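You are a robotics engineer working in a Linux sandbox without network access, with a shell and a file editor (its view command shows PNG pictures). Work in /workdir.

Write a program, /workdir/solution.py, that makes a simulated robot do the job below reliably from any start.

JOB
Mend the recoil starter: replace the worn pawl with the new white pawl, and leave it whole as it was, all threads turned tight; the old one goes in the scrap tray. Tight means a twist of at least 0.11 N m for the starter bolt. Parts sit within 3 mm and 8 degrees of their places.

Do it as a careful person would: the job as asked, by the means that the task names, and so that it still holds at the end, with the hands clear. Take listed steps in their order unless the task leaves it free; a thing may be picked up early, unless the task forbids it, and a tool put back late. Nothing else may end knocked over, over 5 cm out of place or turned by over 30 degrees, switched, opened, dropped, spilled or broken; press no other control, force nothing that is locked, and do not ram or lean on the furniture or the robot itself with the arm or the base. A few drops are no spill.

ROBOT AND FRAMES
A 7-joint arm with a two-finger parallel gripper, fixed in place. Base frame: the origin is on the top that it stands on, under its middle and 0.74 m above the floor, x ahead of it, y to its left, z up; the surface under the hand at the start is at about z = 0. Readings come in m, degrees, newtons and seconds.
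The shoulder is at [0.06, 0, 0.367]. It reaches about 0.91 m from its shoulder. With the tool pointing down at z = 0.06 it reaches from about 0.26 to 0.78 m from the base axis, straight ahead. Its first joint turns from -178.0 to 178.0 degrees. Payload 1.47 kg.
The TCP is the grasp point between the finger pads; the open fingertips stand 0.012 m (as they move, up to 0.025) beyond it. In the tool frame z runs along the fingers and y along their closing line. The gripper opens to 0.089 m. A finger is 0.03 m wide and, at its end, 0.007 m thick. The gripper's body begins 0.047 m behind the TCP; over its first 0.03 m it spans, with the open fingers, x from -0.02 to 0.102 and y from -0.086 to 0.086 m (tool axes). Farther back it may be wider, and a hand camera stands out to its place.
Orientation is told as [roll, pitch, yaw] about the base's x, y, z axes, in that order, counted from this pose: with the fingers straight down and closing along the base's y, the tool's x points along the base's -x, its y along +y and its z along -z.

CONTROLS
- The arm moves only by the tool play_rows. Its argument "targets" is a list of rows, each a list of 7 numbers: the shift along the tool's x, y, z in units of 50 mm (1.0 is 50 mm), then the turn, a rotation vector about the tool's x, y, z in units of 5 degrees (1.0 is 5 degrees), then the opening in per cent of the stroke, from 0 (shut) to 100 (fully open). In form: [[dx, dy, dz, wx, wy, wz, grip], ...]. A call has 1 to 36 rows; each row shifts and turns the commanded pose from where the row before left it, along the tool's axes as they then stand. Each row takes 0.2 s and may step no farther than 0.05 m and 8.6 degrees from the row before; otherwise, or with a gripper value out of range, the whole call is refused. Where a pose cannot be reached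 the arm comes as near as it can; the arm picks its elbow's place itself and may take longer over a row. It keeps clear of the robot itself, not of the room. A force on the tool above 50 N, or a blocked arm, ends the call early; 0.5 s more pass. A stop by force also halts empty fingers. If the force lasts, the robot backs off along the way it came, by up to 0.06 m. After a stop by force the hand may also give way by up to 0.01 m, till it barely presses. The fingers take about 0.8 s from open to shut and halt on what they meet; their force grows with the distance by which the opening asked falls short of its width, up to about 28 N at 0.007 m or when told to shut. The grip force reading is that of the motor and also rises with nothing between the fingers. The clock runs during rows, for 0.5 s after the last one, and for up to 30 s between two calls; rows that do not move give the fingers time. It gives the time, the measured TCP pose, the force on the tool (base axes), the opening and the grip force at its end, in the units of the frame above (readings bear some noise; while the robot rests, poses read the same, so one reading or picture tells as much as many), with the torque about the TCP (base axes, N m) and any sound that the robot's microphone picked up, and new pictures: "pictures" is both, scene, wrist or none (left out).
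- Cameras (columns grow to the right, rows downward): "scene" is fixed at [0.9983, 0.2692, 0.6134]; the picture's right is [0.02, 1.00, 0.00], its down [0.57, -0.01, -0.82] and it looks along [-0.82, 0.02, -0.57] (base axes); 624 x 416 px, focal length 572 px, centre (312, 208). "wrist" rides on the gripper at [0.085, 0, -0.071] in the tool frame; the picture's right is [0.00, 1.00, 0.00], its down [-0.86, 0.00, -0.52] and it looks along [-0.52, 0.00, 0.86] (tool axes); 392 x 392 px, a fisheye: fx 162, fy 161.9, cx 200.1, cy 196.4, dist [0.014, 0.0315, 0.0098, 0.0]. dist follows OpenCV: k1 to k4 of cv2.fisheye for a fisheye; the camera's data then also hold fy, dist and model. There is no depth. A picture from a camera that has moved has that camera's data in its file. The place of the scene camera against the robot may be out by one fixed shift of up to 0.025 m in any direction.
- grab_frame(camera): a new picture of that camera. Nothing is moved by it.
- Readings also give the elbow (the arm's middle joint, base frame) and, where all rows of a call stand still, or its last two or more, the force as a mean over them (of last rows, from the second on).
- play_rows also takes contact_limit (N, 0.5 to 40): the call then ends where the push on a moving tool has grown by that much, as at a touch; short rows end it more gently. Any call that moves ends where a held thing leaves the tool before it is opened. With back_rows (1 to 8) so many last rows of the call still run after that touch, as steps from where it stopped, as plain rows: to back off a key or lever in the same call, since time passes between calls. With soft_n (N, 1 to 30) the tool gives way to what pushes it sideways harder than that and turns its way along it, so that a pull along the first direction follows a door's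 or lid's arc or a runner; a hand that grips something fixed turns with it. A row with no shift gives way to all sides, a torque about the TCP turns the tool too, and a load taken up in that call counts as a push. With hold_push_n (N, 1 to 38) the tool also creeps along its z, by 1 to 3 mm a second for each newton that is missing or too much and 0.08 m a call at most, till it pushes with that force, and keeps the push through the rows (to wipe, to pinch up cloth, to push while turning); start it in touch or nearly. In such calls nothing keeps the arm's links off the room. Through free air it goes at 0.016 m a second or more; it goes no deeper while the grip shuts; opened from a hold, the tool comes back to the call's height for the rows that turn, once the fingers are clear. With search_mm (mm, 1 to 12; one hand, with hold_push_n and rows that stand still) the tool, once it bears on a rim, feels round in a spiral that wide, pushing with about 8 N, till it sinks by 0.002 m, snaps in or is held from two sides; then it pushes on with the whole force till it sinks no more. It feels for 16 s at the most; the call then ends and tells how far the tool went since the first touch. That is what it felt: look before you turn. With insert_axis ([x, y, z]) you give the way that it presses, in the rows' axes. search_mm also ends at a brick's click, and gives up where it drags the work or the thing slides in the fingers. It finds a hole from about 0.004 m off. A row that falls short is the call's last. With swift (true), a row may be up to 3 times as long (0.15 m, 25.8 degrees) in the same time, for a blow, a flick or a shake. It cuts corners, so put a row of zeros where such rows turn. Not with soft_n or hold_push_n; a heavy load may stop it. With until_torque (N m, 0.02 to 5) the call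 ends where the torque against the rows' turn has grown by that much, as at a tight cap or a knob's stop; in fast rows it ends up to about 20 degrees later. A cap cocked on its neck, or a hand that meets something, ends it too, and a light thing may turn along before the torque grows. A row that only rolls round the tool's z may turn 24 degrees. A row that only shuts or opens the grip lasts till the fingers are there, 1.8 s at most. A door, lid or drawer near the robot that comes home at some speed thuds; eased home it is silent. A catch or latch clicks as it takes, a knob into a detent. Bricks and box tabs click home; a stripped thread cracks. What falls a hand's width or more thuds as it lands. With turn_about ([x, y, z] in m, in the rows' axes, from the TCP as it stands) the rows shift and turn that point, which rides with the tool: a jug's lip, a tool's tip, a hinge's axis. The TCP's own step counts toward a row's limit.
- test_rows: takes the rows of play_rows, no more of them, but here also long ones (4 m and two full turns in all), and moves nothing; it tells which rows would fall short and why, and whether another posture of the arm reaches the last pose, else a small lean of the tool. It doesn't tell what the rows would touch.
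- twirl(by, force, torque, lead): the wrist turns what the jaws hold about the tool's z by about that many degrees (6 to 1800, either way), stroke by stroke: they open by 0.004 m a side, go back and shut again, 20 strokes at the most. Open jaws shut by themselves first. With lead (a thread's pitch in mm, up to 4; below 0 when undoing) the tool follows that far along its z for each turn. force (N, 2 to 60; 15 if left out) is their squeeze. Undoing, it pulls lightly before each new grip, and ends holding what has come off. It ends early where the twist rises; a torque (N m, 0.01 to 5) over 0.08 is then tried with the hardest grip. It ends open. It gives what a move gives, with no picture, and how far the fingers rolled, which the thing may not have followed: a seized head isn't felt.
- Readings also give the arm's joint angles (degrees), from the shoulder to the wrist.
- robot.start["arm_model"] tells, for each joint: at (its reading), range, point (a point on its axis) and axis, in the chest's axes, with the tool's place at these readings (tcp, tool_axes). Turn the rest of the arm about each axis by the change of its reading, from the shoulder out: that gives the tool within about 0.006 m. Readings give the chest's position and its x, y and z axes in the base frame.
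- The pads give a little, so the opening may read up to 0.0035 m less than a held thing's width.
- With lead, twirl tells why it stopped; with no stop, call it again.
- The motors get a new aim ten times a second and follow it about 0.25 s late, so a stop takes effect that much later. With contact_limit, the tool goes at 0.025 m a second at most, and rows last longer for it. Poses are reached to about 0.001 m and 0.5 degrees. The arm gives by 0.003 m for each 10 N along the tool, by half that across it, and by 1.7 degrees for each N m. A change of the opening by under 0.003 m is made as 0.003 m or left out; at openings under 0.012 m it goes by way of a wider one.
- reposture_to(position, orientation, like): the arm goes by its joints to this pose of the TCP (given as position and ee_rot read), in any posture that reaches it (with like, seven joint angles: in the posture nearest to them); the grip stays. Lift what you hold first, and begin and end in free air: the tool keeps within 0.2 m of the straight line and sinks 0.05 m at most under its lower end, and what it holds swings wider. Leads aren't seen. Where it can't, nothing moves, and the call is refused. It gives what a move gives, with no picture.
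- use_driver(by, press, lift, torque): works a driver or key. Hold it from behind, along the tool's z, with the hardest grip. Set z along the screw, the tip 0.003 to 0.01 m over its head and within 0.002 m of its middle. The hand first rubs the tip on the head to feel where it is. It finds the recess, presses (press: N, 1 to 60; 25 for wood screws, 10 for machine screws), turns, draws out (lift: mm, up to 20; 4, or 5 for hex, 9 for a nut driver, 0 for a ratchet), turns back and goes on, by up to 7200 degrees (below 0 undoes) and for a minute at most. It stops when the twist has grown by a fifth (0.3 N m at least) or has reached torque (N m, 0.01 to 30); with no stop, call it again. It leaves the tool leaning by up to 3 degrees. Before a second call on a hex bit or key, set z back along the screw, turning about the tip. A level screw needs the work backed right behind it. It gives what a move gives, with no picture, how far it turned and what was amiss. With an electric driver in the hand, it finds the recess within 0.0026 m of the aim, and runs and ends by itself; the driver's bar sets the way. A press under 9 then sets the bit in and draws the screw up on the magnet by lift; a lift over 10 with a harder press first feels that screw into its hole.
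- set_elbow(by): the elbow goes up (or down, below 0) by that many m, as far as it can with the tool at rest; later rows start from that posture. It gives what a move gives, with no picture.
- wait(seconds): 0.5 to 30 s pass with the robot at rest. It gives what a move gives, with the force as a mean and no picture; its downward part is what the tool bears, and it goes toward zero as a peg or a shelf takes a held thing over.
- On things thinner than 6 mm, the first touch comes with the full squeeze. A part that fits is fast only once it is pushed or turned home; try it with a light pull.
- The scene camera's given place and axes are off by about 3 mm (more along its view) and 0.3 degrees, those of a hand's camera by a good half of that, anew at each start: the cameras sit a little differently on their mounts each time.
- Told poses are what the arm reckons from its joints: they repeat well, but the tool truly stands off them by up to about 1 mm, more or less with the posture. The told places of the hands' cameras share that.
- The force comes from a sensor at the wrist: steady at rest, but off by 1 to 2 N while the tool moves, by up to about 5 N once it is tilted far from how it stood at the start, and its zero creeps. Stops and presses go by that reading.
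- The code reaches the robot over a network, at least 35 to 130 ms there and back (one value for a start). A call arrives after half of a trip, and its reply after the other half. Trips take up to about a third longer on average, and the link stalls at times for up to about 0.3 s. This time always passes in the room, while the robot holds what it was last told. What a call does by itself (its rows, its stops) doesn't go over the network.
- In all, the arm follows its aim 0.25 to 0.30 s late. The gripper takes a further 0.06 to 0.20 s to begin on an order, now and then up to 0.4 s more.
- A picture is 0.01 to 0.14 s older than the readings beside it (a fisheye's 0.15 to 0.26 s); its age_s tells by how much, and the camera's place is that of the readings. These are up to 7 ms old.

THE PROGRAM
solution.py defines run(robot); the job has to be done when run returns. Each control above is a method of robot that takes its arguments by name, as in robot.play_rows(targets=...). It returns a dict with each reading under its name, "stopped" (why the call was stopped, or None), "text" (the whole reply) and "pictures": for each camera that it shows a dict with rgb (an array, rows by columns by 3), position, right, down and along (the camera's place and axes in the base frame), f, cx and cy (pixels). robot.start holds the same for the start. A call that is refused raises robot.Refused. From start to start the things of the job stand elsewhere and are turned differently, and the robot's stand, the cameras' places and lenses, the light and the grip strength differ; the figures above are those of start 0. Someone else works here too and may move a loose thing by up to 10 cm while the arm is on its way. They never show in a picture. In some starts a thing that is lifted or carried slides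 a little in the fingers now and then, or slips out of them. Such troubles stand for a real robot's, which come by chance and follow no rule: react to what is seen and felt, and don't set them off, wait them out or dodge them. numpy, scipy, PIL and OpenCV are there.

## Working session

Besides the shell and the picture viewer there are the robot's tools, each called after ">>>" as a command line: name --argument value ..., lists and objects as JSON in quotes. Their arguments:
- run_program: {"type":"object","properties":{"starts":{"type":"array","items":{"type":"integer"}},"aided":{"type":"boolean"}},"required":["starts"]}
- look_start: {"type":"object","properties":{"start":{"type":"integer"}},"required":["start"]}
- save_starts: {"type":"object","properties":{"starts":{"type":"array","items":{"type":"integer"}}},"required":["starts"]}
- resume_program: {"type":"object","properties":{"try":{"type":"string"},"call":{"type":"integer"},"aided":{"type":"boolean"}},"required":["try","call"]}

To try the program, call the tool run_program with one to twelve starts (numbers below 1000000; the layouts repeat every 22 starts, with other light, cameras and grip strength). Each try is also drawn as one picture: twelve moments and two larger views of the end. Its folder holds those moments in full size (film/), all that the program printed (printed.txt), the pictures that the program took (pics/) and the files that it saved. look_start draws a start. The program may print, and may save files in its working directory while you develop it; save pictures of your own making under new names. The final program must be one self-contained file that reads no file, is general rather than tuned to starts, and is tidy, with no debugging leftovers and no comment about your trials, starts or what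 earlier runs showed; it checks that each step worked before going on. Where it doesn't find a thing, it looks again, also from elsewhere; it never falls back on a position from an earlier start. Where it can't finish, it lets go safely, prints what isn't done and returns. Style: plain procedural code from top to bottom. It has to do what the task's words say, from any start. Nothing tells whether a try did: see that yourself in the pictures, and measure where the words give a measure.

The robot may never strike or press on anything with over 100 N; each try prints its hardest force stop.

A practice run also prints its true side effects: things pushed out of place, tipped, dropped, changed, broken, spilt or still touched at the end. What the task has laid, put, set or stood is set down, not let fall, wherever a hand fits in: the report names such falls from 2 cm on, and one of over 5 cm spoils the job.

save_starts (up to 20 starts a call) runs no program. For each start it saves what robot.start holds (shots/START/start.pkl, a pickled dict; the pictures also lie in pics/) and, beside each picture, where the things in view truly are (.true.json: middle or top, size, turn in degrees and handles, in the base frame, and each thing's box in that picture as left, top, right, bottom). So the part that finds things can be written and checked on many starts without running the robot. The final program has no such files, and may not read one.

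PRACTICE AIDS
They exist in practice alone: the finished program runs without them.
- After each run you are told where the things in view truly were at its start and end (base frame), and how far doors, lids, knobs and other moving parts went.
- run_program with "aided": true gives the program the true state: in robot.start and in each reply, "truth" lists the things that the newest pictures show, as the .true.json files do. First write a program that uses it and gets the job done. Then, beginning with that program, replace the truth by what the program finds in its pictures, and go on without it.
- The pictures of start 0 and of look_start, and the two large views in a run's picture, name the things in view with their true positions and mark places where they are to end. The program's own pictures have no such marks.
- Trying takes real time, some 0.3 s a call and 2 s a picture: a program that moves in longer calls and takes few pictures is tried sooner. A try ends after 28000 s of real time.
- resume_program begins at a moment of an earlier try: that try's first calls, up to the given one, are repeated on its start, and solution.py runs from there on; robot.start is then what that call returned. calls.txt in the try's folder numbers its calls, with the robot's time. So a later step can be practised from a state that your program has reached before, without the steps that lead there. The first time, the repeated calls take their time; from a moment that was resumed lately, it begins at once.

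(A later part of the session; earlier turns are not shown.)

```bash
cd /workdir && cat src/p4*.py
```

```text
# ---------------------------------------------------------------- taking and putting

def low_grip(place, heading, lean, width):
    """The pose that shuts the fingers on something at `place`, their lowest corner at its height."""
    side = -1 if lean >= 0 else 1
    ahead = -side * np.interp(abs(lean), [0, 20, 45, 65], [-FINGER_HALF, -0.006, 0, 0.0035])
    return pose_for(place + ahead * toward(heading), [side * FINGER_HALF, 0, tip_reach(width)], heading, lean)


def lowest_tip(place, axes, width):
    """Height of the lowest corner of the fingers."""
    return place[2] + tip_reach(width) * axes[2, 2] - FINGER_HALF * abs(axes[2, 0])


def top_grip(name, pose, heading, lean=0.0):
    """The pose of the hand that holds the bolt, the washer or the plate along its axis."""
    width, tips = GRIPS[name]
    return pose_for(pose[:3], [0, 0, tips + tip_reach(width)], heading, lean)


def come_down(job, name, grip):
    """Bring the open fingers down on both sides of a thing."""
    if np.linalg.norm(grip[:2] - job["aim"][:2]) > 0.001:
        go(job, np.r_[grip[:2], job["aim"][2], grip[3:]])
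    if go(job, grip, step=WARY, contact_limit=4) and job["place"][2] > grip[2] + 0.002:
        raise Trouble(f"the fingers do not come down beside the {name}")


def shut_on(job, name, pose, width):
    """Shut the fingers, check that the thing is between them, and note how it sits in the hand.

    On a wide thing they go no farther than the full squeeze needs, so that they cannot snap shut and flick it away.
    A standing bolt that feels as thin as its shank stands on its head.
    """
    set_opening(job, width - 0.008 if width > 0.03 else 0)
    if width == BOLT_FLATS and abs(job["width"] - BOLT_THICK) < 0.002:
        pose = pose + [0, 0, 0, 0, 180]
    elif abs(job["width"] - width) > (0.009 if width == BOLT_FLATS else 0.0028):
        raise Trouble(f"the {name} is not in the fingers")
    point = (pose[:3] - job["place"]) @ job["axes"]
    point[1] *= abs(point[1]) > 0.003
    job["things"].pop(name, None)
    job["seated"].discard(name)
    job["held"] = [name, point, job["axes"].T @ thing_axes(pose)]
    job["held width"] = job["width"]
    job["turned"][name] = job["turned"].get(name, 0) - pose_now(job)[3]


def take(job, name, pose, grip, width):
    """From just above: come down, shut and lift.  At the very bench, or beside the thin washer, touch ground first and ease off."""
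    axes = hand_axes(*grip[3:])
    tips = lowest_tip(grip, axes, width)
    aloft = tips > 0.002
    if aloft and name != "washer":
        come_down(job, name, grip)
    else:
        met = go(job, raised(grip, -0.005), step=FEEL, contact_limit=3)
        ground = lowest_tip(job["place"], job["axes"], job["width"])
        if not (met or aloft) or ground > 0.003 + aloft * tips:
            raise Trouble(f"the fingers do not come down beside the {name}")
        pose = raised(pose, 0 if aloft else ground)
        go(job, raised(pose_now(job), 0.001 + (tip_reach(job["width"]) - tip_reach(width)) * axes[2, 2]))
    shut_on(job, name, pose, width)
    lift(job, 0.015)


def fetch(job, name, grip, width):
    """Go and take a loose thing."""
    set_opening(job, width + 0.012)
    travel(job, raised(grip, 0.035))
    take(job, name, job["things"][name], grip, width)


def lift(job, height):
    """Raise the held thing.  A mere jolt is no reason to give up; a lasting pull is."""
    top = raised(pose_now(job), height)
    if go(job, top, step=0.005, contact_limit=5) and job["force"][2] > -3:
        go(job, top, step=FEEL)
    if job["force"][2] <= -3:
        raise Trouble(f"the {job['held'][0]} does not come away")


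def carrying(job, place, heading, lean=0.0):
    """The pose that brings the held thing's origin to a place."""
    return pose_for(place[:3], job["held"][1], heading, lean)


def held_pose(job):
    _, point, axes = job["held"]
    axes = job["axes"] @ axes
    return np.r_[job["place"] + job["axes"] @ point, np.degrees(np.arctan2(-axes[0, 1], axes[1, 1])),
                 np.degrees(np.arctan2(axes[2, 0], axes[2, 2]))]


def upright_lean(job):
    """The lean of the hand at which the held thing stands upright."""
    axis = job["held"][2][:, 2]
    return np.degrees(np.arctan2(axis[0], -axis[2]))


def part_with(job):
    """Note where the held thing is left, and how far the hand has turned it in all."""
    name = job["held"][0]
    job["things"][name], job["held"] = held_pose(job), None
    job["turned"][name] += pose_now(job)[3]


def let_go(job, rise=0.025, spare=0.012):
    """Open a little and rise."""
    part_with(job)
    set_opening(job, job["width"] + spare)
    go(job, raised(pose_now(job), rise), step=0.01)


def set_down(job, pose):
    """Lower the held thing till it touches, about at that pose of the hand, and let it go."""
    travel(job, raised(pose, 0.02 - min(lowest_tip(pose, hand_axes(*pose[3:]), job["width"]), 0)))
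    if not feel_down(job, 0.04):
        raise Trouble(f"nothing bears the {job['held'][0]}")
    let_go(job)


def park(job):
    """Set the held thing down on free bench near the starter."""
    name, starter, lean = job["held"][0], job["things"]["starter"], upright_lean(job)
    if name in LYING:
        lean = LOW_LEAN if name == "bolt" and abs(wrap(lean, 180)) < 50 else 0
    elif name == "washer":
        lean = np.clip(wrap(lean, 180), -30, 45)
    radius = max(abs(np.vstack(shape_of(name)[0])).max(), 0.02)
    places = [place for place in free_places(job, radius + 0.016, 0.016)
              if np.linalg.norm(place - job["stations"][-1][0]) > radius + 0.07]
    if not places:
        raise Trouble(f"there is no room for the {name}")
    poses = np.array([carrying(job, at_height(place, LYING.get(name, 0)), bearing(place) + facing, lean)
                      for place in places for facing in (0, -90, 90)])
    extra = (5 * np.linalg.norm(poses[:, :2] - starter[:2], axis=1) + 0.3 * edge_risk(job, poses)
             + 10 * np.maximum(stretch(poses) - 0.6, 0))
    set_down(job, poses[easiest(job, poses, job["width"] + 0.03, extra=extra)])
    job["things"][name][2] = LYING.get(name, 0)


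def fit_in(job, mouth, depth):
    """Lower the held thing by `depth` from the pose `mouth` into its place; peck round about while it stands on the rim."""
    for count in range(36):
        offset = 0.00036 * np.sqrt(count) * toward(180 + 137.5 * count) * [1 + count / 36, 1, 0]
        above = raised(mouth, 0.004) + np.r_[turn("z", mouth[3]) @ offset, 0, 0]
        if count:
            above[2] = max(above[2], job["place"][2] + 0.002)
            go(job, np.r_[job["aim"][:2], above[2:]], above, step=0.005, rest=1)
        else:
            go(job, np.r_[above[:2], job["aim"][2], above[3:]], above, step=WARY, contact_limit=4)
        feel_down(job, job["aim"][2] - mouth[2] + depth + 0.003)
        if job["place"][2] < mouth[2] - min(0.6 * depth, depth - 0.0027):
            return
    raise Trouble(f"the {job['held'][0]} does not go into its place")


# ---------------------------------------------------------------- parts that lie about

def pinches(place, headings, width, dislike):
    """Grips at a place, also leaning or with the fingers' edges: (pose of the hand, width, how much less it is liked)."""
    ways = [(lean, 0) for lean in (0, -15, 15, -28, 28, 40)] + [(0, shift) for shift in (-0.012, -0.006, 0.006, 0.012)]
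    return [(low_grip(place + shift * toward(heading), heading, lean, width), width, dislike + abs(lean) / 30 + 100 * abs(shift))
            for lean, shift in ways for heading in headings]


def pawl_grips(pawl, length):
    """Ways to take a lying pawl from above: by its ends, by its sides or by its peg."""
    peg_up, foot = pawl[4] == 180, pawl[:3] - (LYING["pawl"] - 0.002 * (pawl[2] > 0.009)) * UP
    ends = pinches(foot, pawl[3] + np.array([0, 180]), length, 2.0)
    sides = pinches(foot + (-0.004 if peg_up else 0.009) * toward(pawl[3] + 90), pawl[3] + np.array([90, 270]), PAWL_WIDTH, 0.0)
    peg = pinches(placed(pawl, PEG_END * [1, 1, 0.5]), pawl[3] + np.arange(0, 360, 30), 2 * PEG_RADIUS, 1.5)
    return ends + (sides + peg if peg_up else sides[:2])


def bolt_grips(bolt):
    """Ways to take a lying bolt from above: by its head, its shank, its flange or its ends."""
    holds = [(0.005, -FINGER_HALF, BOLT_FLATS, 0.0), (-0.004, FINGER_HALF, BOLT_THICK, 3.0), (0.001, 0, BOLT_FLANGE, 4.0)]
    across = [(low_grip(placed(bolt, along * UP) - 0.005 * UP + shift * toward(bolt[3]), bolt[3] + facing, 0, width), width,
               dislike + 3 * (facing == 0 and bolt[4] > 88))
              for along, shift, width, dislike in holds for facing in (0, 180)]
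    middle = placed(bolt, (BOLT_HEAD - BOLT_SHANK) / 2 * UP) - 0.005 * UP
    return across + pinches(middle, bolt[3] + np.array([90, 270]), BOLT_HEAD + BOLT_SHANK + 0.001, 3.0)


def washer_grips(washer):
    """Ways to take a washer across its level diameter.

    A leaning hand gets the corners of its fingers into a narrow place; their very edges will do for a washer that stands on end.
    """
    middle, tilt, grips = placed(washer, WASHER_THICK / 2 * UP), abs(wrap(washer[4], 180)), []
    ways = [(lean, 0) for lean in (0, 15, 28, 40)] + [(0, shift) for shift in (0.007, 0.011, 0.014)]
    for lean, shift in ways + [(-lean, -shift) for lean, shift in ways[1:]]:
        foot = at_height(middle, max(middle[2] - WASHER_THICK / 2 - 0.00006 * abs(lean), 0))
        dislike = abs(lean) / 40 + (shift / 0.007) ** 2 * (2.5 - tilt / 45)
        grips += [(low_grip(foot + shift * toward(washer[3] + facing), washer[3] + facing, lean, WASHER_WIDTH), WASHER_WIDTH,
                   dislike + tilt * abs(np.sin(np.radians(facing))) / 4) for facing in range(0, 360, 15)]
    return grips


def loose_grips(name, pose):
    """Ways to take a loose part from above: (pose of the hand, width, how much less it is liked)."""
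    if "pawl" in name:
        return pawl_grips(pose, WORN_LENGTH if name == "worn pawl" else PAWL_LENGTH)
    if name == "washer":
        return washer_grips(pose)
    if name == "bolt" and not upright(pose):
        return bolt_grips(pose)
    ways = [(pose[3] + facing, share * pose[4] * np.cos(np.radians(facing)),
             abs(pose[4]) * (abs(np.sin(np.radians(facing))) / 2 + (1 - share) / 5))
            for facing in range(0, 360, 15) for share in (1, 0.5)]
    width, tips = GRIPS[name]
    along = [(top_grip(name, pose[:3] + shift * hand_axes(heading, lean)[:, 0], heading, lean), width, dislike + 400 * abs(shift))
             for heading, lean, dislike in ways for shift in (0, -0.006, 0.006, -0.012, 0.012)]
    return along + pinches(pose[:3] + tips * UP, bearing(pose) + np.array([0, -30, 30]), width, 5 + abs(pose[4]))


def pick_up(job, name, ends_of=lambda grip: [(grip, 0.0)]):
    """Take a loose part with the clearest grip; one that has failed is liked less.

    `ends_of` lists the poses in which a grip may end, and how much less each is liked.  Gives the best of them.
    """
    ways = [(grip, end, width, dislike + more)
            for grip, width, dislike in loose_grips(name, job["things"][name]) for end, more in ends_of(grip)]
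    grips, ends, widths, extra = (np.array(column) for column in zip(*ways))
    for tried in job["tried"]:
        extra += 8 * (np.linalg.norm((grips - tried)[:, :3], axis=1) < 0.005) * (abs(wrap(grips[:, 3] - tried[3], 180)) < 20)
    best = easiest(job, raised(np.stack([grips, ends], 1), 0.003), widths + 0.012, (name,), extra)
    job["tried"].append(grips[best])
    fetch(job, name, grips[best], widths[best])
    job["tried"].pop()
    return ends[best]


def draw_clear(job, name):
    """Set the shut fingertips lightly on a part that they cannot get around, and draw it to where there is room."""
    pose, others = job["things"][name], obstacles(job, (name,))
    top = at_height(pose, placed(pose, np.vstack(shape_of(name)[0]))[:, 2].max())
    plans, extra = [], []
    for way in toward(np.arange(0.0, 360.0, 20)):
        room = sum(min(np.linalg.norm((others - top - out * way)[:, :2], axis=1).min(), 0.04) for out in (0.01, 0.02, 0.04))
        for stance in stances(top, (0, -20, 20)):
            for out in (0, 0.007):
                plans.append([low_grip(top + (out + more) * way, *stance, 0) for more in (0, 0.04)])
                extra.append(abs(stance[1]) / 10 + 150 * out - 100 * room)
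    start, end = plans[easiest(job, raised(np.array(plans), 0.003), 0, (name,), np.array(extra))]
    job["tried"].append(start)
    set_opening(job, 0)
    travel(job, raised(start, 0.035))
    if not feel_down(job, 0.045):
        raise Trouble(f"the {name} is not under the fingers")
    bear_down(job, 4)
    go(job, pose_now(job) + end - start, step=WARY, contact_limit=8)
    go(job, raised(pose_now(job), 0.04), step=0.01)


def choose_station(job, name):
    """A free place for a lying part, and a heading along which the hand can lie low behind it.

    Each use makes a station a little less liked, so that the tries do not all fail at the same one.
    """
    def dislike(place, heading):
        return (edge_risk(job, place)[0] + 2 * np.linalg.norm(place[:2] - things["starter"][:2])
                + 0.6 * sum(np.linalg.norm(place - used) < 0.05 for used, _ in job["stations"])
                - 3 * at_station(things[name], place, heading))

    things = job["things"]
    bolt = disc(BOLT_FLANGE / 2, 0.04, at=placed(things["block"], BLOCK_HOLE))
    planned = dict(job, fixed=np.vstack([job["fixed"], bolt]), things={key: things[key] for key in things if key != name})
    options = [(place, heading) for place in free_places(planned, 0.04, 0.024) if 0.28 < stretch(place) < 0.66
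               for side in (-1, 1) for heading in bearing(place) + side * np.arange(45, 136, 15)
               if behind(job, place - 0.35 * toward(heading)) < -0.05]
    if not options:
        raise Trouble(f"there is no room to turn the {name} over")
    plans = [[low_grip(place + shift * toward(heading), heading, lean, PAWL_LENGTH)
              for shift, lean in ((-0.012, LOW_LEAN), (0.012, 0))] for place, heading in options]
    job["stations"].append(options[easiest(planned, plans, PAWL_LENGTH + 0.04, extra=[dislike(*option) for option in options])])


def at_station(pose, place, heading):
    return np.linalg.norm(pose[:2] - place[:2]) < 0.018 and abs(wrap(pose[3] - heading)) < 12


def flat_grip(pawl):
    """The grip on a lying pawl with the hand lying low: by its middle to roll it, or by its top to fit it."""
    return low_grip(at_height(pawl, 0) - PAWL_THICK / 2 * (pawl[4] == 90) * toward(pawl[3]), pawl[3], LOW_LEAN, PAWL_LENGTH)


def bring_to_station(job, name, tip=0.0):
    """Lay a part down at the station, turned its way as far as the arm can, and tipped by that much."""
    def ends_of(grip):
        point, more = (pose[:3] - grip[:3]) @ hand_axes(*grip[3:]), tip * np.cos(np.radians(grip[3] - pose[3]))
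        return [(pose_for(place, point, grip[3] + heading - pose[3] + off, grip[4] + lean), abs(off) / 6 + 4 * (lean != more))
                for off in (0, -60, 60, -120, 120) for lean in {more, 0}]

    pose, place, heading = job["things"][name], at_height(job["stations"][-1][0], LYING[name]), job["stations"][-1][1]
    end = pick_up(job, name, ends_of)
    set_down(job, carrying(job, place, *end[3:]))


def lay_pawl_ready(job):
    """Get the new pawl to lie where the hand can take it with the peg pointing ahead."""
    for count in range(9):
        pose = find(job, "pawl", job["things"]["pawl"][3] if "pawl" in job["things"] else None)
        if count == 0:
            choose_station(job, "pawl")
        place, heading = job["stations"][-1]
        if not at_station(pose, place, heading):
            bring_to_station(job, "pawl")
        elif pose[4] != 90:
            fetch(job, "pawl", flat_grip(pose), PAWL_LENGTH)
            set_down(job, carrying(job, at_height(place, 0.008), heading))
        else:
            return
    raise Trouble("the pawl does not come to lie right")


def retake_bolt(job):
    """Take a fallen bolt by its head; one that lies is first brought to where the hand can get behind it."""
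    for _ in range(5):
        pose = job["things"]["bolt"]
        if upright(pose):
            return pick_up(job, "bolt")
        choose_station(job, "bolt")
        if at_station(pose, *job["stations"][-1]) and pose[4] < 88:
            pose[2], pose[4] = LYING["bolt"], BOLT_LIES
            return fetch(job, "bolt", top_grip("bolt", pose, pose[3], LOW_LEAN), BOLT_FLATS)
        bring_to_station(job, "bolt", BOLT_LIES - pose[4])
        locate(job, "bolt")
    raise Trouble("the bolt does not come to lie right")


def in_seat(job, name, pose):
    """Whether a part sits in its place; a pawl may yet be swung about its peg."""
    point = PEG_END if "pawl" in name else np.zeros(3)
    off = placed(pose, point) - placed(seat(job, name), point)
    play_room = THREAD + 0.004 if name == "bolt" else 0.003
    return np.hypot(*off[:2]) < 0.0028 and -0.004 < off[2] < play_room and abs(wrap(pose[4])) < 6


def in_tray(job, pose):
    tray = job["things"]["tray"]
    return np.all(abs((pose[:3] - tray[:3]) @ thing_axes(tray)) < [0.065, 0.045, 0.022])
```

```bash
cd /workdir && cat src/p0*.py src/p5*.py; cat dev/e25.py; cat mk.sh; cat dev/drops.py
```

```text
"""Mend the recoil starter: swap its worn pawl for the new white one and close it up again.

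A pose of the hand is (x, y, z, heading, lean), in metres and degrees.  The heading is the
way the hand camera sticks out; a positive lean points the fingers that way, camera up.
The closing line of the fingers is always level.  The pose of a thing is (x, y, z, heading,
roll); the roll tips it about its own y.  All state lives in the dict `job`.
"""
import cv2
import numpy as np
from scipy import ndimage
from scipy.optimize import least_squares
from scipy.spatial.transform import Rotation

UP = np.array([0.0, 0.0, 1.0])

# The robot.
SHOULDER = np.array([0.06, 0.0, 0.367])
UPPER_ARM, FOREARM = (0.293, 0.0525), (0.3425, 0.0775)   # length along the link, sideways offset
WRIST_BACK, WRIST_SIDE = 0.247, 0.076
FOLDED = 0.152                                           # a wrist nearer than this to the shoulder cramps the arm
STROKE = 0.089
FINGER_HALF = 0.015
GIVE = np.array([0.00015, 0.00015, 0.0003])              # m per N, tool axes
CAMERA = np.array([0.085, 0.0, -0.071])                  # the hand camera, tool frame
STAND = np.array([(0.135, 0.21, 0.1), (-0.135, 0.21, 0.1), (-0.135, -0.13, 0.1), (0.135, -0.13, 0.1)])
STAND_POST = (-0.1, 0.165)
LOW_LEAN = 65.0                                          # the flattest that the hand comes down to the bench

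# The starter: origin under its post, x toward the pull handle.
RIM_TOP, RIM_OUTER, RIM_INNER = 0.030, 0.084, 0.0723
LUG_ANGLES, LUG_CIRCLE, LUG_RADIUS, LUG_HOLE = (60, 180, 300), 0.092, 0.008, 0.003
HANDLE_OUT = 0.112
REEL_TOP, POST_TOP, PEG_OUT = 0.0314, 0.061, 0.029
RINGS = [(RIM_INNER, RIM_TOP), (0.066, 0.024), (0.058, 0.024), (0.0495, REEL_TOP), (0.04, REEL_TOP),
         (0.0105, 0.044), (0.007, POST_TOP)]             # radius and height, from the rim in to the post
PLATE_RADIUS, HUB_WIDTH, WASHER_WIDTH, WASHER_THICK = 0.038, 0.024, 0.033, 0.005
BOLT_SHANK, BOLT_HEAD, PITCH = 0.022, 0.012, 0.00125     # the bolt's origin is under its flange
BOLT_THICK, BOLT_FLATS, BOLT_FLANGE = 0.008, 0.014, 0.021
SWING = 240.0                                            # one stroke of the wrist
TWIST, LEAST_TWIST = 0.16, 0.13                          # N m to tighten to, and what will do if the fingers give no more
PRESS = 15.0                                             # N on the bolt that keep the starter from turning with it
THREAD = 0.0078                                          # how far the bolt rises before it is free
# For the parts on the post: the height of their seat, their width in the fingers, the fingertips' height above the seat.
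SEATS = {"bolt": 0.062, "washer": 0.057, "plate": 0.044}
GRIPS = {"bolt": (BOLT_FLATS, 0.005), "washer": (WASHER_WIDTH, 0.0), "plate": (HUB_WIDTH, 0.0048)}
FACETS = {"washer": 30.0, "plate": 45.0}                 # headings this far apart give the same, firmest grip

# A pawl: origin in the middle of its body, y toward the tip, x toward the bent side, the peg along -z.
PAWL_LENGTH, PAWL_WIDTH, PAWL_THICK = 0.036, 0.012, 0.012
WORN_LENGTH = 0.034                                      # a worn tip makes a pawl feel shorter
PAWL_CORNERS = [(0.005, 0.005), (0.001, 0.018), (-0.006, 0.014)]
PEG_END, PEG_RADIUS = np.array([0.0, -0.012, -0.0155]), 0.0035

BLOCK_TOP, BLOCK_HOLE, HOLE_DEPTH = 0.016, np.array([0.0, -0.012, 0.016]), 0.011

# Mixes of red, green and blue in which each thing stands out bright; of several, the darkest counts.
TINTS = {"starter": (1, -1, 0), "tray": (-1, 1, 0), "block": (0.2, 1, -0.4), "pawl": (-0.3, 0.3, 1),
         "washer": (-1, 0, 1), "plate": (-0.3, 1.3, -1), "worn pawl": (0.3, 1, -1.5),
         "bolt": ((-0.7, 0.3, 1), (1.3, 0, -0.7), (1.6, -1, 0))}
# The least contrast and the least share of fitting outline for a thing to count as seen.
SURE = {"starter": (0.4, 0.5), "tray": (0.22, 0.4), "block": (0.15, 0.55), "pawl": (0.3, 0.62),
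        "washer": (0.3, 0.5), "plate": (0.2, 0.5), "worn pawl": (0.15, 0.5), "bolt": (0.17, 0.56)}
# Which parts of a thing's pose can be seen, and the turn after which it looks alike.
FREE = {name: (0, 1) if name in ("washer", "plate") else (0, 1, 3) for name in SURE}
ALIKE = {"starter": 120, "tray": 180, "block": 360, "washer": 0.01, "plate": 0.01}
LYING = {"pawl": 0.006, "worn pawl": 0.006, "bolt": 0.01}   # height of the origin of a thing that lies on the bench
BOLT_LIES = 71.0                                         # the roll of a bolt that lies on its flange and its tip
SURVEY_HEIGHT, MAP_CELL = 0.31, 0.004
OVER_ALL = 0.105                                         # below this height the hand comes down slowly
FEEL, WARY = 0.0015, 0.003                               # m a row toward a touch that is expected, or only possible
LEAFLET_LEAN = 30.0
BACK_LIMIT = 0.05                                        # how far the hand goes behind the foot of the leaflet



# ---------------------------------------------------------------- the bolt

def flats_heading(bolt, facing):
    """The heading nearest to `facing` at which the fingers meet two flats of the bolt."""
    return facing + wrap(bolt[3] + 30 - facing, 60)


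def touch_bolt(job, facing):
    """The pose of the bolt in the post, its height felt with the shut fingers.  They end open, just over its head."""
    def bolt_by():
        return seat(job, "bolt") + [0, 0, 0, job["flats"], 0]

    set_opening(job, 0)
    heading = flats_heading(bolt_by(), bearing(bolt_by()[:3]) + facing)
    hover(job, "starter", lambda: raised(top_grip("bolt", bolt_by(), heading), 0.03))
    bolt = bolt_by()
    if not go(job, top_grip("bolt", bolt, heading), step=FEEL, contact_limit=3):
        raise Trouble("the bolt is not in the post")
    bolt[2] = max(bolt[2], job["place"][2] - tip_reach(0) - BOLT_HEAD)
    go(job, raised(pose_now(job), 0.005))
    set_opening(job, 0.028)
    return bolt


def regrip(job, bolt, facing):
    """Let go of the bolt, roll the hand back for the next stroke and shut on the head again."""
    set_opening(job, 0.028)
    grip = top_grip("bolt", bolt, flats_heading(bolt, bearing(bolt[:3]) + facing))
    back = wrap(pose_now(job)[3] - bearing(bolt[:3])) - wrap(grip[3] - bearing(bolt[:3]))
    if abs(back) > 1:
        spin(job, back, pace=24)
    if abs(job["place"][2] - job["aim"][2]) > 0.0009:
        job["aim"] = at_height(job["aim"], job["place"][2])
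    if np.linalg.norm(job["aim"] - grip[:3]) > 0.0005:
        go(job, grip, step=FEEL, contact_limit=4)
    set_opening(job, 0)
    if abs(job["width"] - BOLT_FLATS) > 0.003:
        raise Trouble("the bolt is not in the fingers")


def stroke(job, bolt, angle, **options):
    """Turn the held bolt clockwise, following its thread.  Updates `bolt`; returns why it stopped early, or None."""
    start, home = pose_now(job)[3], seat(job, "bolt")
    stopped = spin(job, angle, PITCH * angle / 360, **options)
    turned = angle / 2 + wrap(start - pose_now(job)[3] - angle / 2)
    bolt[2:4] = max(bolt[2] - PITCH * turned / 360, home[2]), pose_now(job)[3] + 30
    job["flats"] = bolt[3] - home[3]
    return stopped


def unscrew_bolt(job):
    """Turn the bolt out, stroke by stroke, till a light pull meets no resistance."""
    bolt = touch_bolt(job, -SWING / 2)
    for count in range(18):
        regrip(job, bolt, -SWING / 2)
        if count == 0:
            bear_down(job, PRESS)
            stroke(job, bolt, -120, pace=6)
            bear_down(job, 0)
        elif stroke(job, bolt, -SWING, push=PRESS / 2):
            raise Trouble("the bolt does not turn")
        if bolt[2] > seat(job, "bolt")[2] + THREAD:
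            bolt[2], grip = seat(job, "bolt")[2] + THREAD, pose_now(job)
            if not go(job, raised(grip, 0.005), step=0.0007, contact_limit=2.5) and job["force"][2] > -2:
                bolt[:3] = job["place"] - (GRIPS["bolt"][1] + tip_reach(BOLT_FLATS)) * UP
                shut_on(job, "bolt", bolt, BOLT_FLATS)
                lift(job, 0.015)
                return
            go(job, grip, step=0.0007)
    raise Trouble("the bolt does not come free")


def stand_bolt(job):
    """Stand the bolt in the hole of the block, out of the post or from wherever it fell."""
    def mouth_by(stance):
        return carrying(job, placed(things["block"], BLOCK_HOLE) + BOLT_SHANK * UP, *stance)

    things = job["things"]
    if job["bolt stands"]:
        return
    if "bolt" in job["seated"]:
        unscrew_bolt(job)
    else:
        retake_bolt(job)
    if abs(upright_lean(job)) > 90:
        raise Trouble("the bolt is upside down")
    ways = stances(things["block"][:3], [upright_lean(job)])
    stance = ways[easiest(job, [raised(mouth_by(way), -HOLE_DEPTH) for way in ways], 0.03, ("block",))]
    hover(job, "block", lambda: raised(mouth_by(stance), 0.025))
    fit_in(job, mouth_by(stance), HOLE_DEPTH)
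    let_go(job)
    job["bolt stands"] = True


def insert_bolt(job):
    """Take the bolt from the block and stand it in the post."""
    def bolt_by():
        return np.r_[placed(things["block"], BLOCK_HOLE) + (BOLT_SHANK - HOLE_DEPTH) * UP, heading + 30, 0]

    def mouth_by():
        return carrying(job, raised(things["starter"], POST_TOP + BOLT_SHANK), bearing(things["starter"][:3]) + SWING / 2)

    if "bolt" in job["seated"]:
        return
    stand_bolt(job)
    things = job["things"]
    grips = [top_grip("bolt", things["bolt"], things["bolt"][3] + angle) for angle in range(30, 360, 60)]
    heading = grips[easiest(job, grips, 0.03, ("block", "bolt"))][3]
    set_opening(job, 0.03)
    hover(job, "block", lambda: raised(top_grip("bolt", bolt_by(), heading), 0.04))
    job["bolt stands"] = False
    take(job, "bolt", bolt_by(), top_grip("bolt", bolt_by(), heading), BOLT_FLATS)
    hover(job, "starter", lambda: raised(mouth_by(), 0.015))
    fit_in(job, mouth_by(), 0.013)
    let_go(job)
    job["flats"] = things.pop("bolt")[3] - things["starter"][3]
    job["seated"].add("bolt")


def nip_up(job, bolt, no_twist):
    """Turn the held bolt on in small steps, pushing so that the starter stays put.  Gives the most twist that lasted.

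    It ends early where the corners of the head force the fingers apart.
    """
    twists, most = [0.0], 0.0
    while most < TWIST and len(twists) < 8 and job["width"] < BOLT_FLATS + 0.001:
        bear_down(job, PRESS)
        stroke(job, bolt, 4, pace=2)
        twists.append(job["reply"]["moment"][2] - no_twist)
        most = max(most, np.mean(twists[-2:]))
    lag = 30 - np.degrees(np.arccos(min(job["width"] / BOLT_FLATS * np.cos(np.radians(30)), 1)))
    stroke(job, bolt, -3, pace=2)
    bolt[3] += max(lag - 3, 0)
    bear_down(job, 0)
    return most


def tighten_bolt(job):
    """Turn the bolt in till it bears, nip it up, and feel that its head is down."""
    bolt = touch_bolt(job, SWING / 2)
    no_twist, twists = job["robot"].wait(seconds=1)["moment"][2], [0.0, 0.0]
    for _ in range(20):
        regrip(job, bolt, SWING / 2)
        near = bolt[2] < seat(job, "bolt")[2] + 0.003
        if stroke(job, bolt, SWING, pace=8 if near else 15, push=PRESS / 2, until_torque=0.06):
            twists = sorted(twists + [nip_up(job, bolt, no_twist)])
        if twists[-1] >= TWIST or twists[-2] >= LEAST_TWIST:
            set_opening(job, 0.028)
            go(job, raised(pose_now(job), 0.025))
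            if touch_bolt(job, 0)[2] > seat(job, "bolt")[2] + 0.0022:
                raise Trouble("the bolt is tight but stands too high")
            print(f"The bolt is tightened to {twists[-1]:.2f} N m.")
            return
    raise Trouble("the bolt does not come tight")


# ---------------------------------------------------------------- the washer and the plate

def take_off(job, name):
    """Lift the washer or the plate off the post and lay it on the bench."""
    def grip_by():
        home = seat(job, name)
        return top_grip(name, home, bearing(home) + wrap(home[3] - bearing(home), FACETS[name]))

    if name in job["seated"]:
        set_opening(job, GRIPS[name][0] + 0.014)
        hover(job, "starter", lambda: raised(grip_by(), 0.035))
        come_down(job, name, grip_by())
        shut_on(job, name, seat(job, name), GRIPS[name][0])
        lift(job, POST_TOP - SEATS[name] + 0.006)
        park(job)


def see_seated(job, name):
    """Look whether the part that was just let go sits in its place.  Gives its pose."""
    picture = look_down_on(job, job["things"]["starter"], height=0.19)
    hover(job, "starter", lambda: pose_now(job))
    pose, share = fit_shape([picture], name, seat(job, name), FREE[name])
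    if share < 0.75 * SURE[name][1] or not in_seat(job, name, pose):
        raise Trouble(f"the {name} does not sit in its place")
    job["things"].pop(name, None)
    job["seated"].add(name)
    return pose


def put_back(job, name):
    """Take the plate or the washer from the bench and lay it over the post, turned as it was."""
    def grip_by():
        return top_grip(name, things[name], heading)

    def mouth_by():
        return carrying(job, raised(things["starter"], POST_TOP), -job["turned"][name])

    if name in job["seated"]:
        return
    things, width = job["things"], GRIPS[name][0]
    ends = things["starter"][3] + np.arange(0, 360, FACETS[name])
    plans = [[top_grip(name, things[name], end + job["turned"][name]), raised(top_grip(name, seat(job, name), end), 0.03)]
             for end in ends]
    heading = plans[easiest(job, plans, width + 0.014, (name,), abs(wrap(ends - bearing(things["starter"]))) / 60)][0][3]
    set_opening(job, width + 0.014)
    pose = hover(job, name, lambda: raised(grip_by(), 0.05))
    take(job, name, pose, grip_by(), width)
    hover(job, "starter", lambda: raised(mouth_by(), 0.02))
    fit_in(job, mouth_by(), POST_TOP - SEATS[name])
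    let_go(job, 0.04)
    see_seated(job, name)


# ---------------------------------------------------------------- the pawls

def side_grip(pawl):
    """The grip on a pawl in the reel: by its sides near the tip, clear of the post."""
    return pose_for(placed(pawl, [-0.0003, 0.0135, -0.0027]), [0, 0, tip_reach(PAWL_WIDTH)],
                    bearing(pawl[:3]) + wrap(pawl[3] + 91.5 - bearing(pawl[:3]), 180))


def tell_worn(job):
    """See on which side of the reel the brown pawl sits."""
    picture = look_down_on(job, job["things"]["starter"], height=0.18)
    hover(job, "starter", lambda: pose_now(job))
    spots = np.array([placed(seat(job, name), [(0, y, PAWL_THICK / 2) for y in (-0.012, -0.006, 0, 0.006)])
                      for name in ("worn pawl", "good pawl")])
    brown = np.median(tinted(np.log(sample(picture, picture["rgb"], spots) + 8), "worn pawl"), 1)
    if abs(brown[0] - brown[1]) < 0.25:
        raise Trouble("the worn pawl cannot be told from the good one")
    job["side"] += 180 * int(np.argmax(brown))


def scrap_pawl(job):
    """Draw the worn pawl out and set it down in the tray."""
    name, things = "worn pawl", job["things"]
    tray = find(job, "tray")
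    if name in job["seated"]:
        set_opening(job, PAWL_WIDTH + 0.009)
        hover(job, "starter", lambda: raised(side_grip(seat(job, name)), 0.045))
        take(job, name, seat(job, name), side_grip(seat(job, name)), PAWL_WIDTH)
    elif not in_tray(job, things[name]):
        pick_up(job, name)
    if job["held"]:
        poses = np.array([carrying(job, at_height(tray, 0.02), *way) for way in stances(tray[:3], (0, 15, -15, 30, -30, 45))])
        set_down(job, poses[easiest(job, poses, job["width"] + 0.014, extra=abs(poses[:, 4]) / 30)])
        find(job, "tray")
        if not in_tray(job, things[name] * [1, 1, 0, 1, 1]):
            raise Trouble("the worn pawl is not in the tray")


def swing_home(job, name, pose):
    """Swing a pawl about its peg till it lies as it should."""
    off = wrap(seat(job, name)[3] - pose[3])
    if abs(off) > 4:
        grip, peg = side_grip(pose), placed(pose, PEG_END)
        set_opening(job, PAWL_WIDTH + 0.009)
        travel(job, raised(grip, 0.035))
        come_down(job, name, grip)
        set_opening(job, 0)
        arc = [np.r_[peg + turn("z", part) @ (grip[:3] - peg), grip[3] + part, 0] for part in np.linspace(0, off, 5)]
        go(job, *arc, swing=3, contact_limit=3)
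        set_opening(job, PAWL_WIDTH + 0.009)
        go(job, raised(pose_now(job), 0.04), step=0.01)
        if abs(wrap(seat(job, name)[3] - see_seated(job, name)[3])) > 6:
            raise Trouble(f"the {name} lies askew")


def fit_pawl(job):
    """Take the new pawl by its top, turn it peg down just above the bench, and put the peg into the reel's empty hole."""
    def mouth_by():
        home = seat(job, "pawl")
        return carrying(job, raised(home, -PEG_END[2] - PAWL_THICK / 2), home[3], LOW_LEAN - 90)

    if "pawl" not in job["seated"]:
        lay_pawl_ready(job)
        pawl = job["things"]["pawl"]
        fetch(job, "pawl", flat_grip(pawl), PAWL_LENGTH)
        travel(job, carrying(job, at_height(pawl, 0.035), pawl[3]))
        hover(job, "starter", lambda: raised(mouth_by(), 0.035))
        fit_in(job, mouth_by(), lowest_tip(mouth_by(), job["axes"], PAWL_LENGTH) - REEL_TOP)
        let_go(job, 0.04, 0.008)
    swing_home(job, "pawl", see_seated(job, "pawl"))


def cover_pawls(job):
    """See that both white pawls lie as they should, then put the plate back over them."""
    if "plate" not in job["seated"]:
        for _ in range(2):
            job["side"] += 180
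            swing_home(job, "pawl", see_seated(job, "pawl"))
        put_back(job, "plate")


# pawl dropped against the housing
def where(job):
    for cam in ('wrist', 'scene'):
        for t in job['robot'].grab_frame(camera=cam).get('truth') or []:
            r = np.linalg.norm(t.get('centre', [9, 9])[:2] - job['things']['starter'][:2])
            if t['name'] == 'white pawl' and not (r < .04 and t['centre'][2] < .036): return r, t['centre'][2], t['tilt']
    return 9, 9, 9
def _run(robot):
    job = begin(robot); rng = job['robot'].rng
    attempt(job, None, survey); find(job, 'pawl'); choose_station(job, 'pawl')
    things, out = job['things'], []
    for k in range(8):
        calls = [0]
        def drill(job):
            calls[0] += 1
            if calls[0] == 1:
                find(job, 'pawl'); pick_up(job, 'pawl')
                for _ in range(200):
                    r, d, v = rng.uniform(.095, .115), toward(rng.uniform(0, 360)), rng.uniform(.03, .045)
                    p = carrying(job, at_height(things['starter'], .05) + d * (r + 1.7 * v), bearing(things['starter']) + rng.uniform(-110, 110))
                    if .24 < stretch(p) < .66 and behind(job, p) < -.05 and on_grid(job['grid'], job['inland'], p)[0] > .04 and clearance(job, p, .05)[0] > .008: break
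                travel(job, p)
                step, g0, g1 = -d * v @ job['axes'] / .05, 100 * job['opening'] / STROKE, 100 * (job['width'] + .012) / STROKE
                job['robot'].play_rows(targets=[[*step, 0, 0, 0, g0], [*step, 0, 0, 0, g1], [0, 0, -.4, 0, 0, 0, g1]])
                note(job, job['robot'].wait(seconds=3)); job['aim'] = job['place']; part_with(job); job['opening'] = g1 * STROKE / 100
                go(job, np.r_[job['aim'][:2], .17, pose_now(job)[3:]])
                say('DROP r %.3f ->' % r, '%.3f z %.3f tilt %d' % where(job))
                things['pawl'] = things['pawl'] + np.r_[.08 * toward(rng.uniform(0, 360)), 0, 0]
                raise Trouble('dropped')
            find(job, 'pawl'); job['stations'] = []; choose_station(job, 'pawl'); bring_to_station(job, 'pawl')
        n0 = NP[0]; ok = attempt(job, 'pawl', drill); job['tried'] = []
        say('END', ok, NP[0] - n0 - 1); out.append(NP[0] - n0 - 1)
        if not ok: break
    _print(out)
NP = [0]
def print(*a, **k):
    if k: return _print(*a, **k)
    say('PRINT', *a); NP[0] += 1
    if 'not to be seen' in a[0]:
        NP.append(0)
        if len(NP) > 3: raise KeyError('lost')
#!/bin/bash
cd /workdir; cat src/p*.py dev/dbg0.py "$@" > solution.py; python3 -m pyflakes solution.py 2>/dev/null || python3 -c "import ast;ast.parse(open('solution.py').read())"
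import sys,glob
for f in sorted(glob.glob('/workdir/runs/%s*/log.txt'%sys.argv[1])):
    cur=None; rows=[]
    for l in open(f):
        if l.startswith('STEP drill'): call=l.split()[-1]
        if l.startswith('DROP'): cur=[f.split('/')[-2][9:],'#'+call,l[5:].strip(),[], 'LOST']; rows.append(cur)
        elif cur and l.startswith('PRINT') and 'dropped' not in l: cur[3].append(l.strip()[-14:])
        elif cur and l.startswith('END'): cur[4]=l[4:].strip(); cur=None
    for r in rows: print(*r)
```

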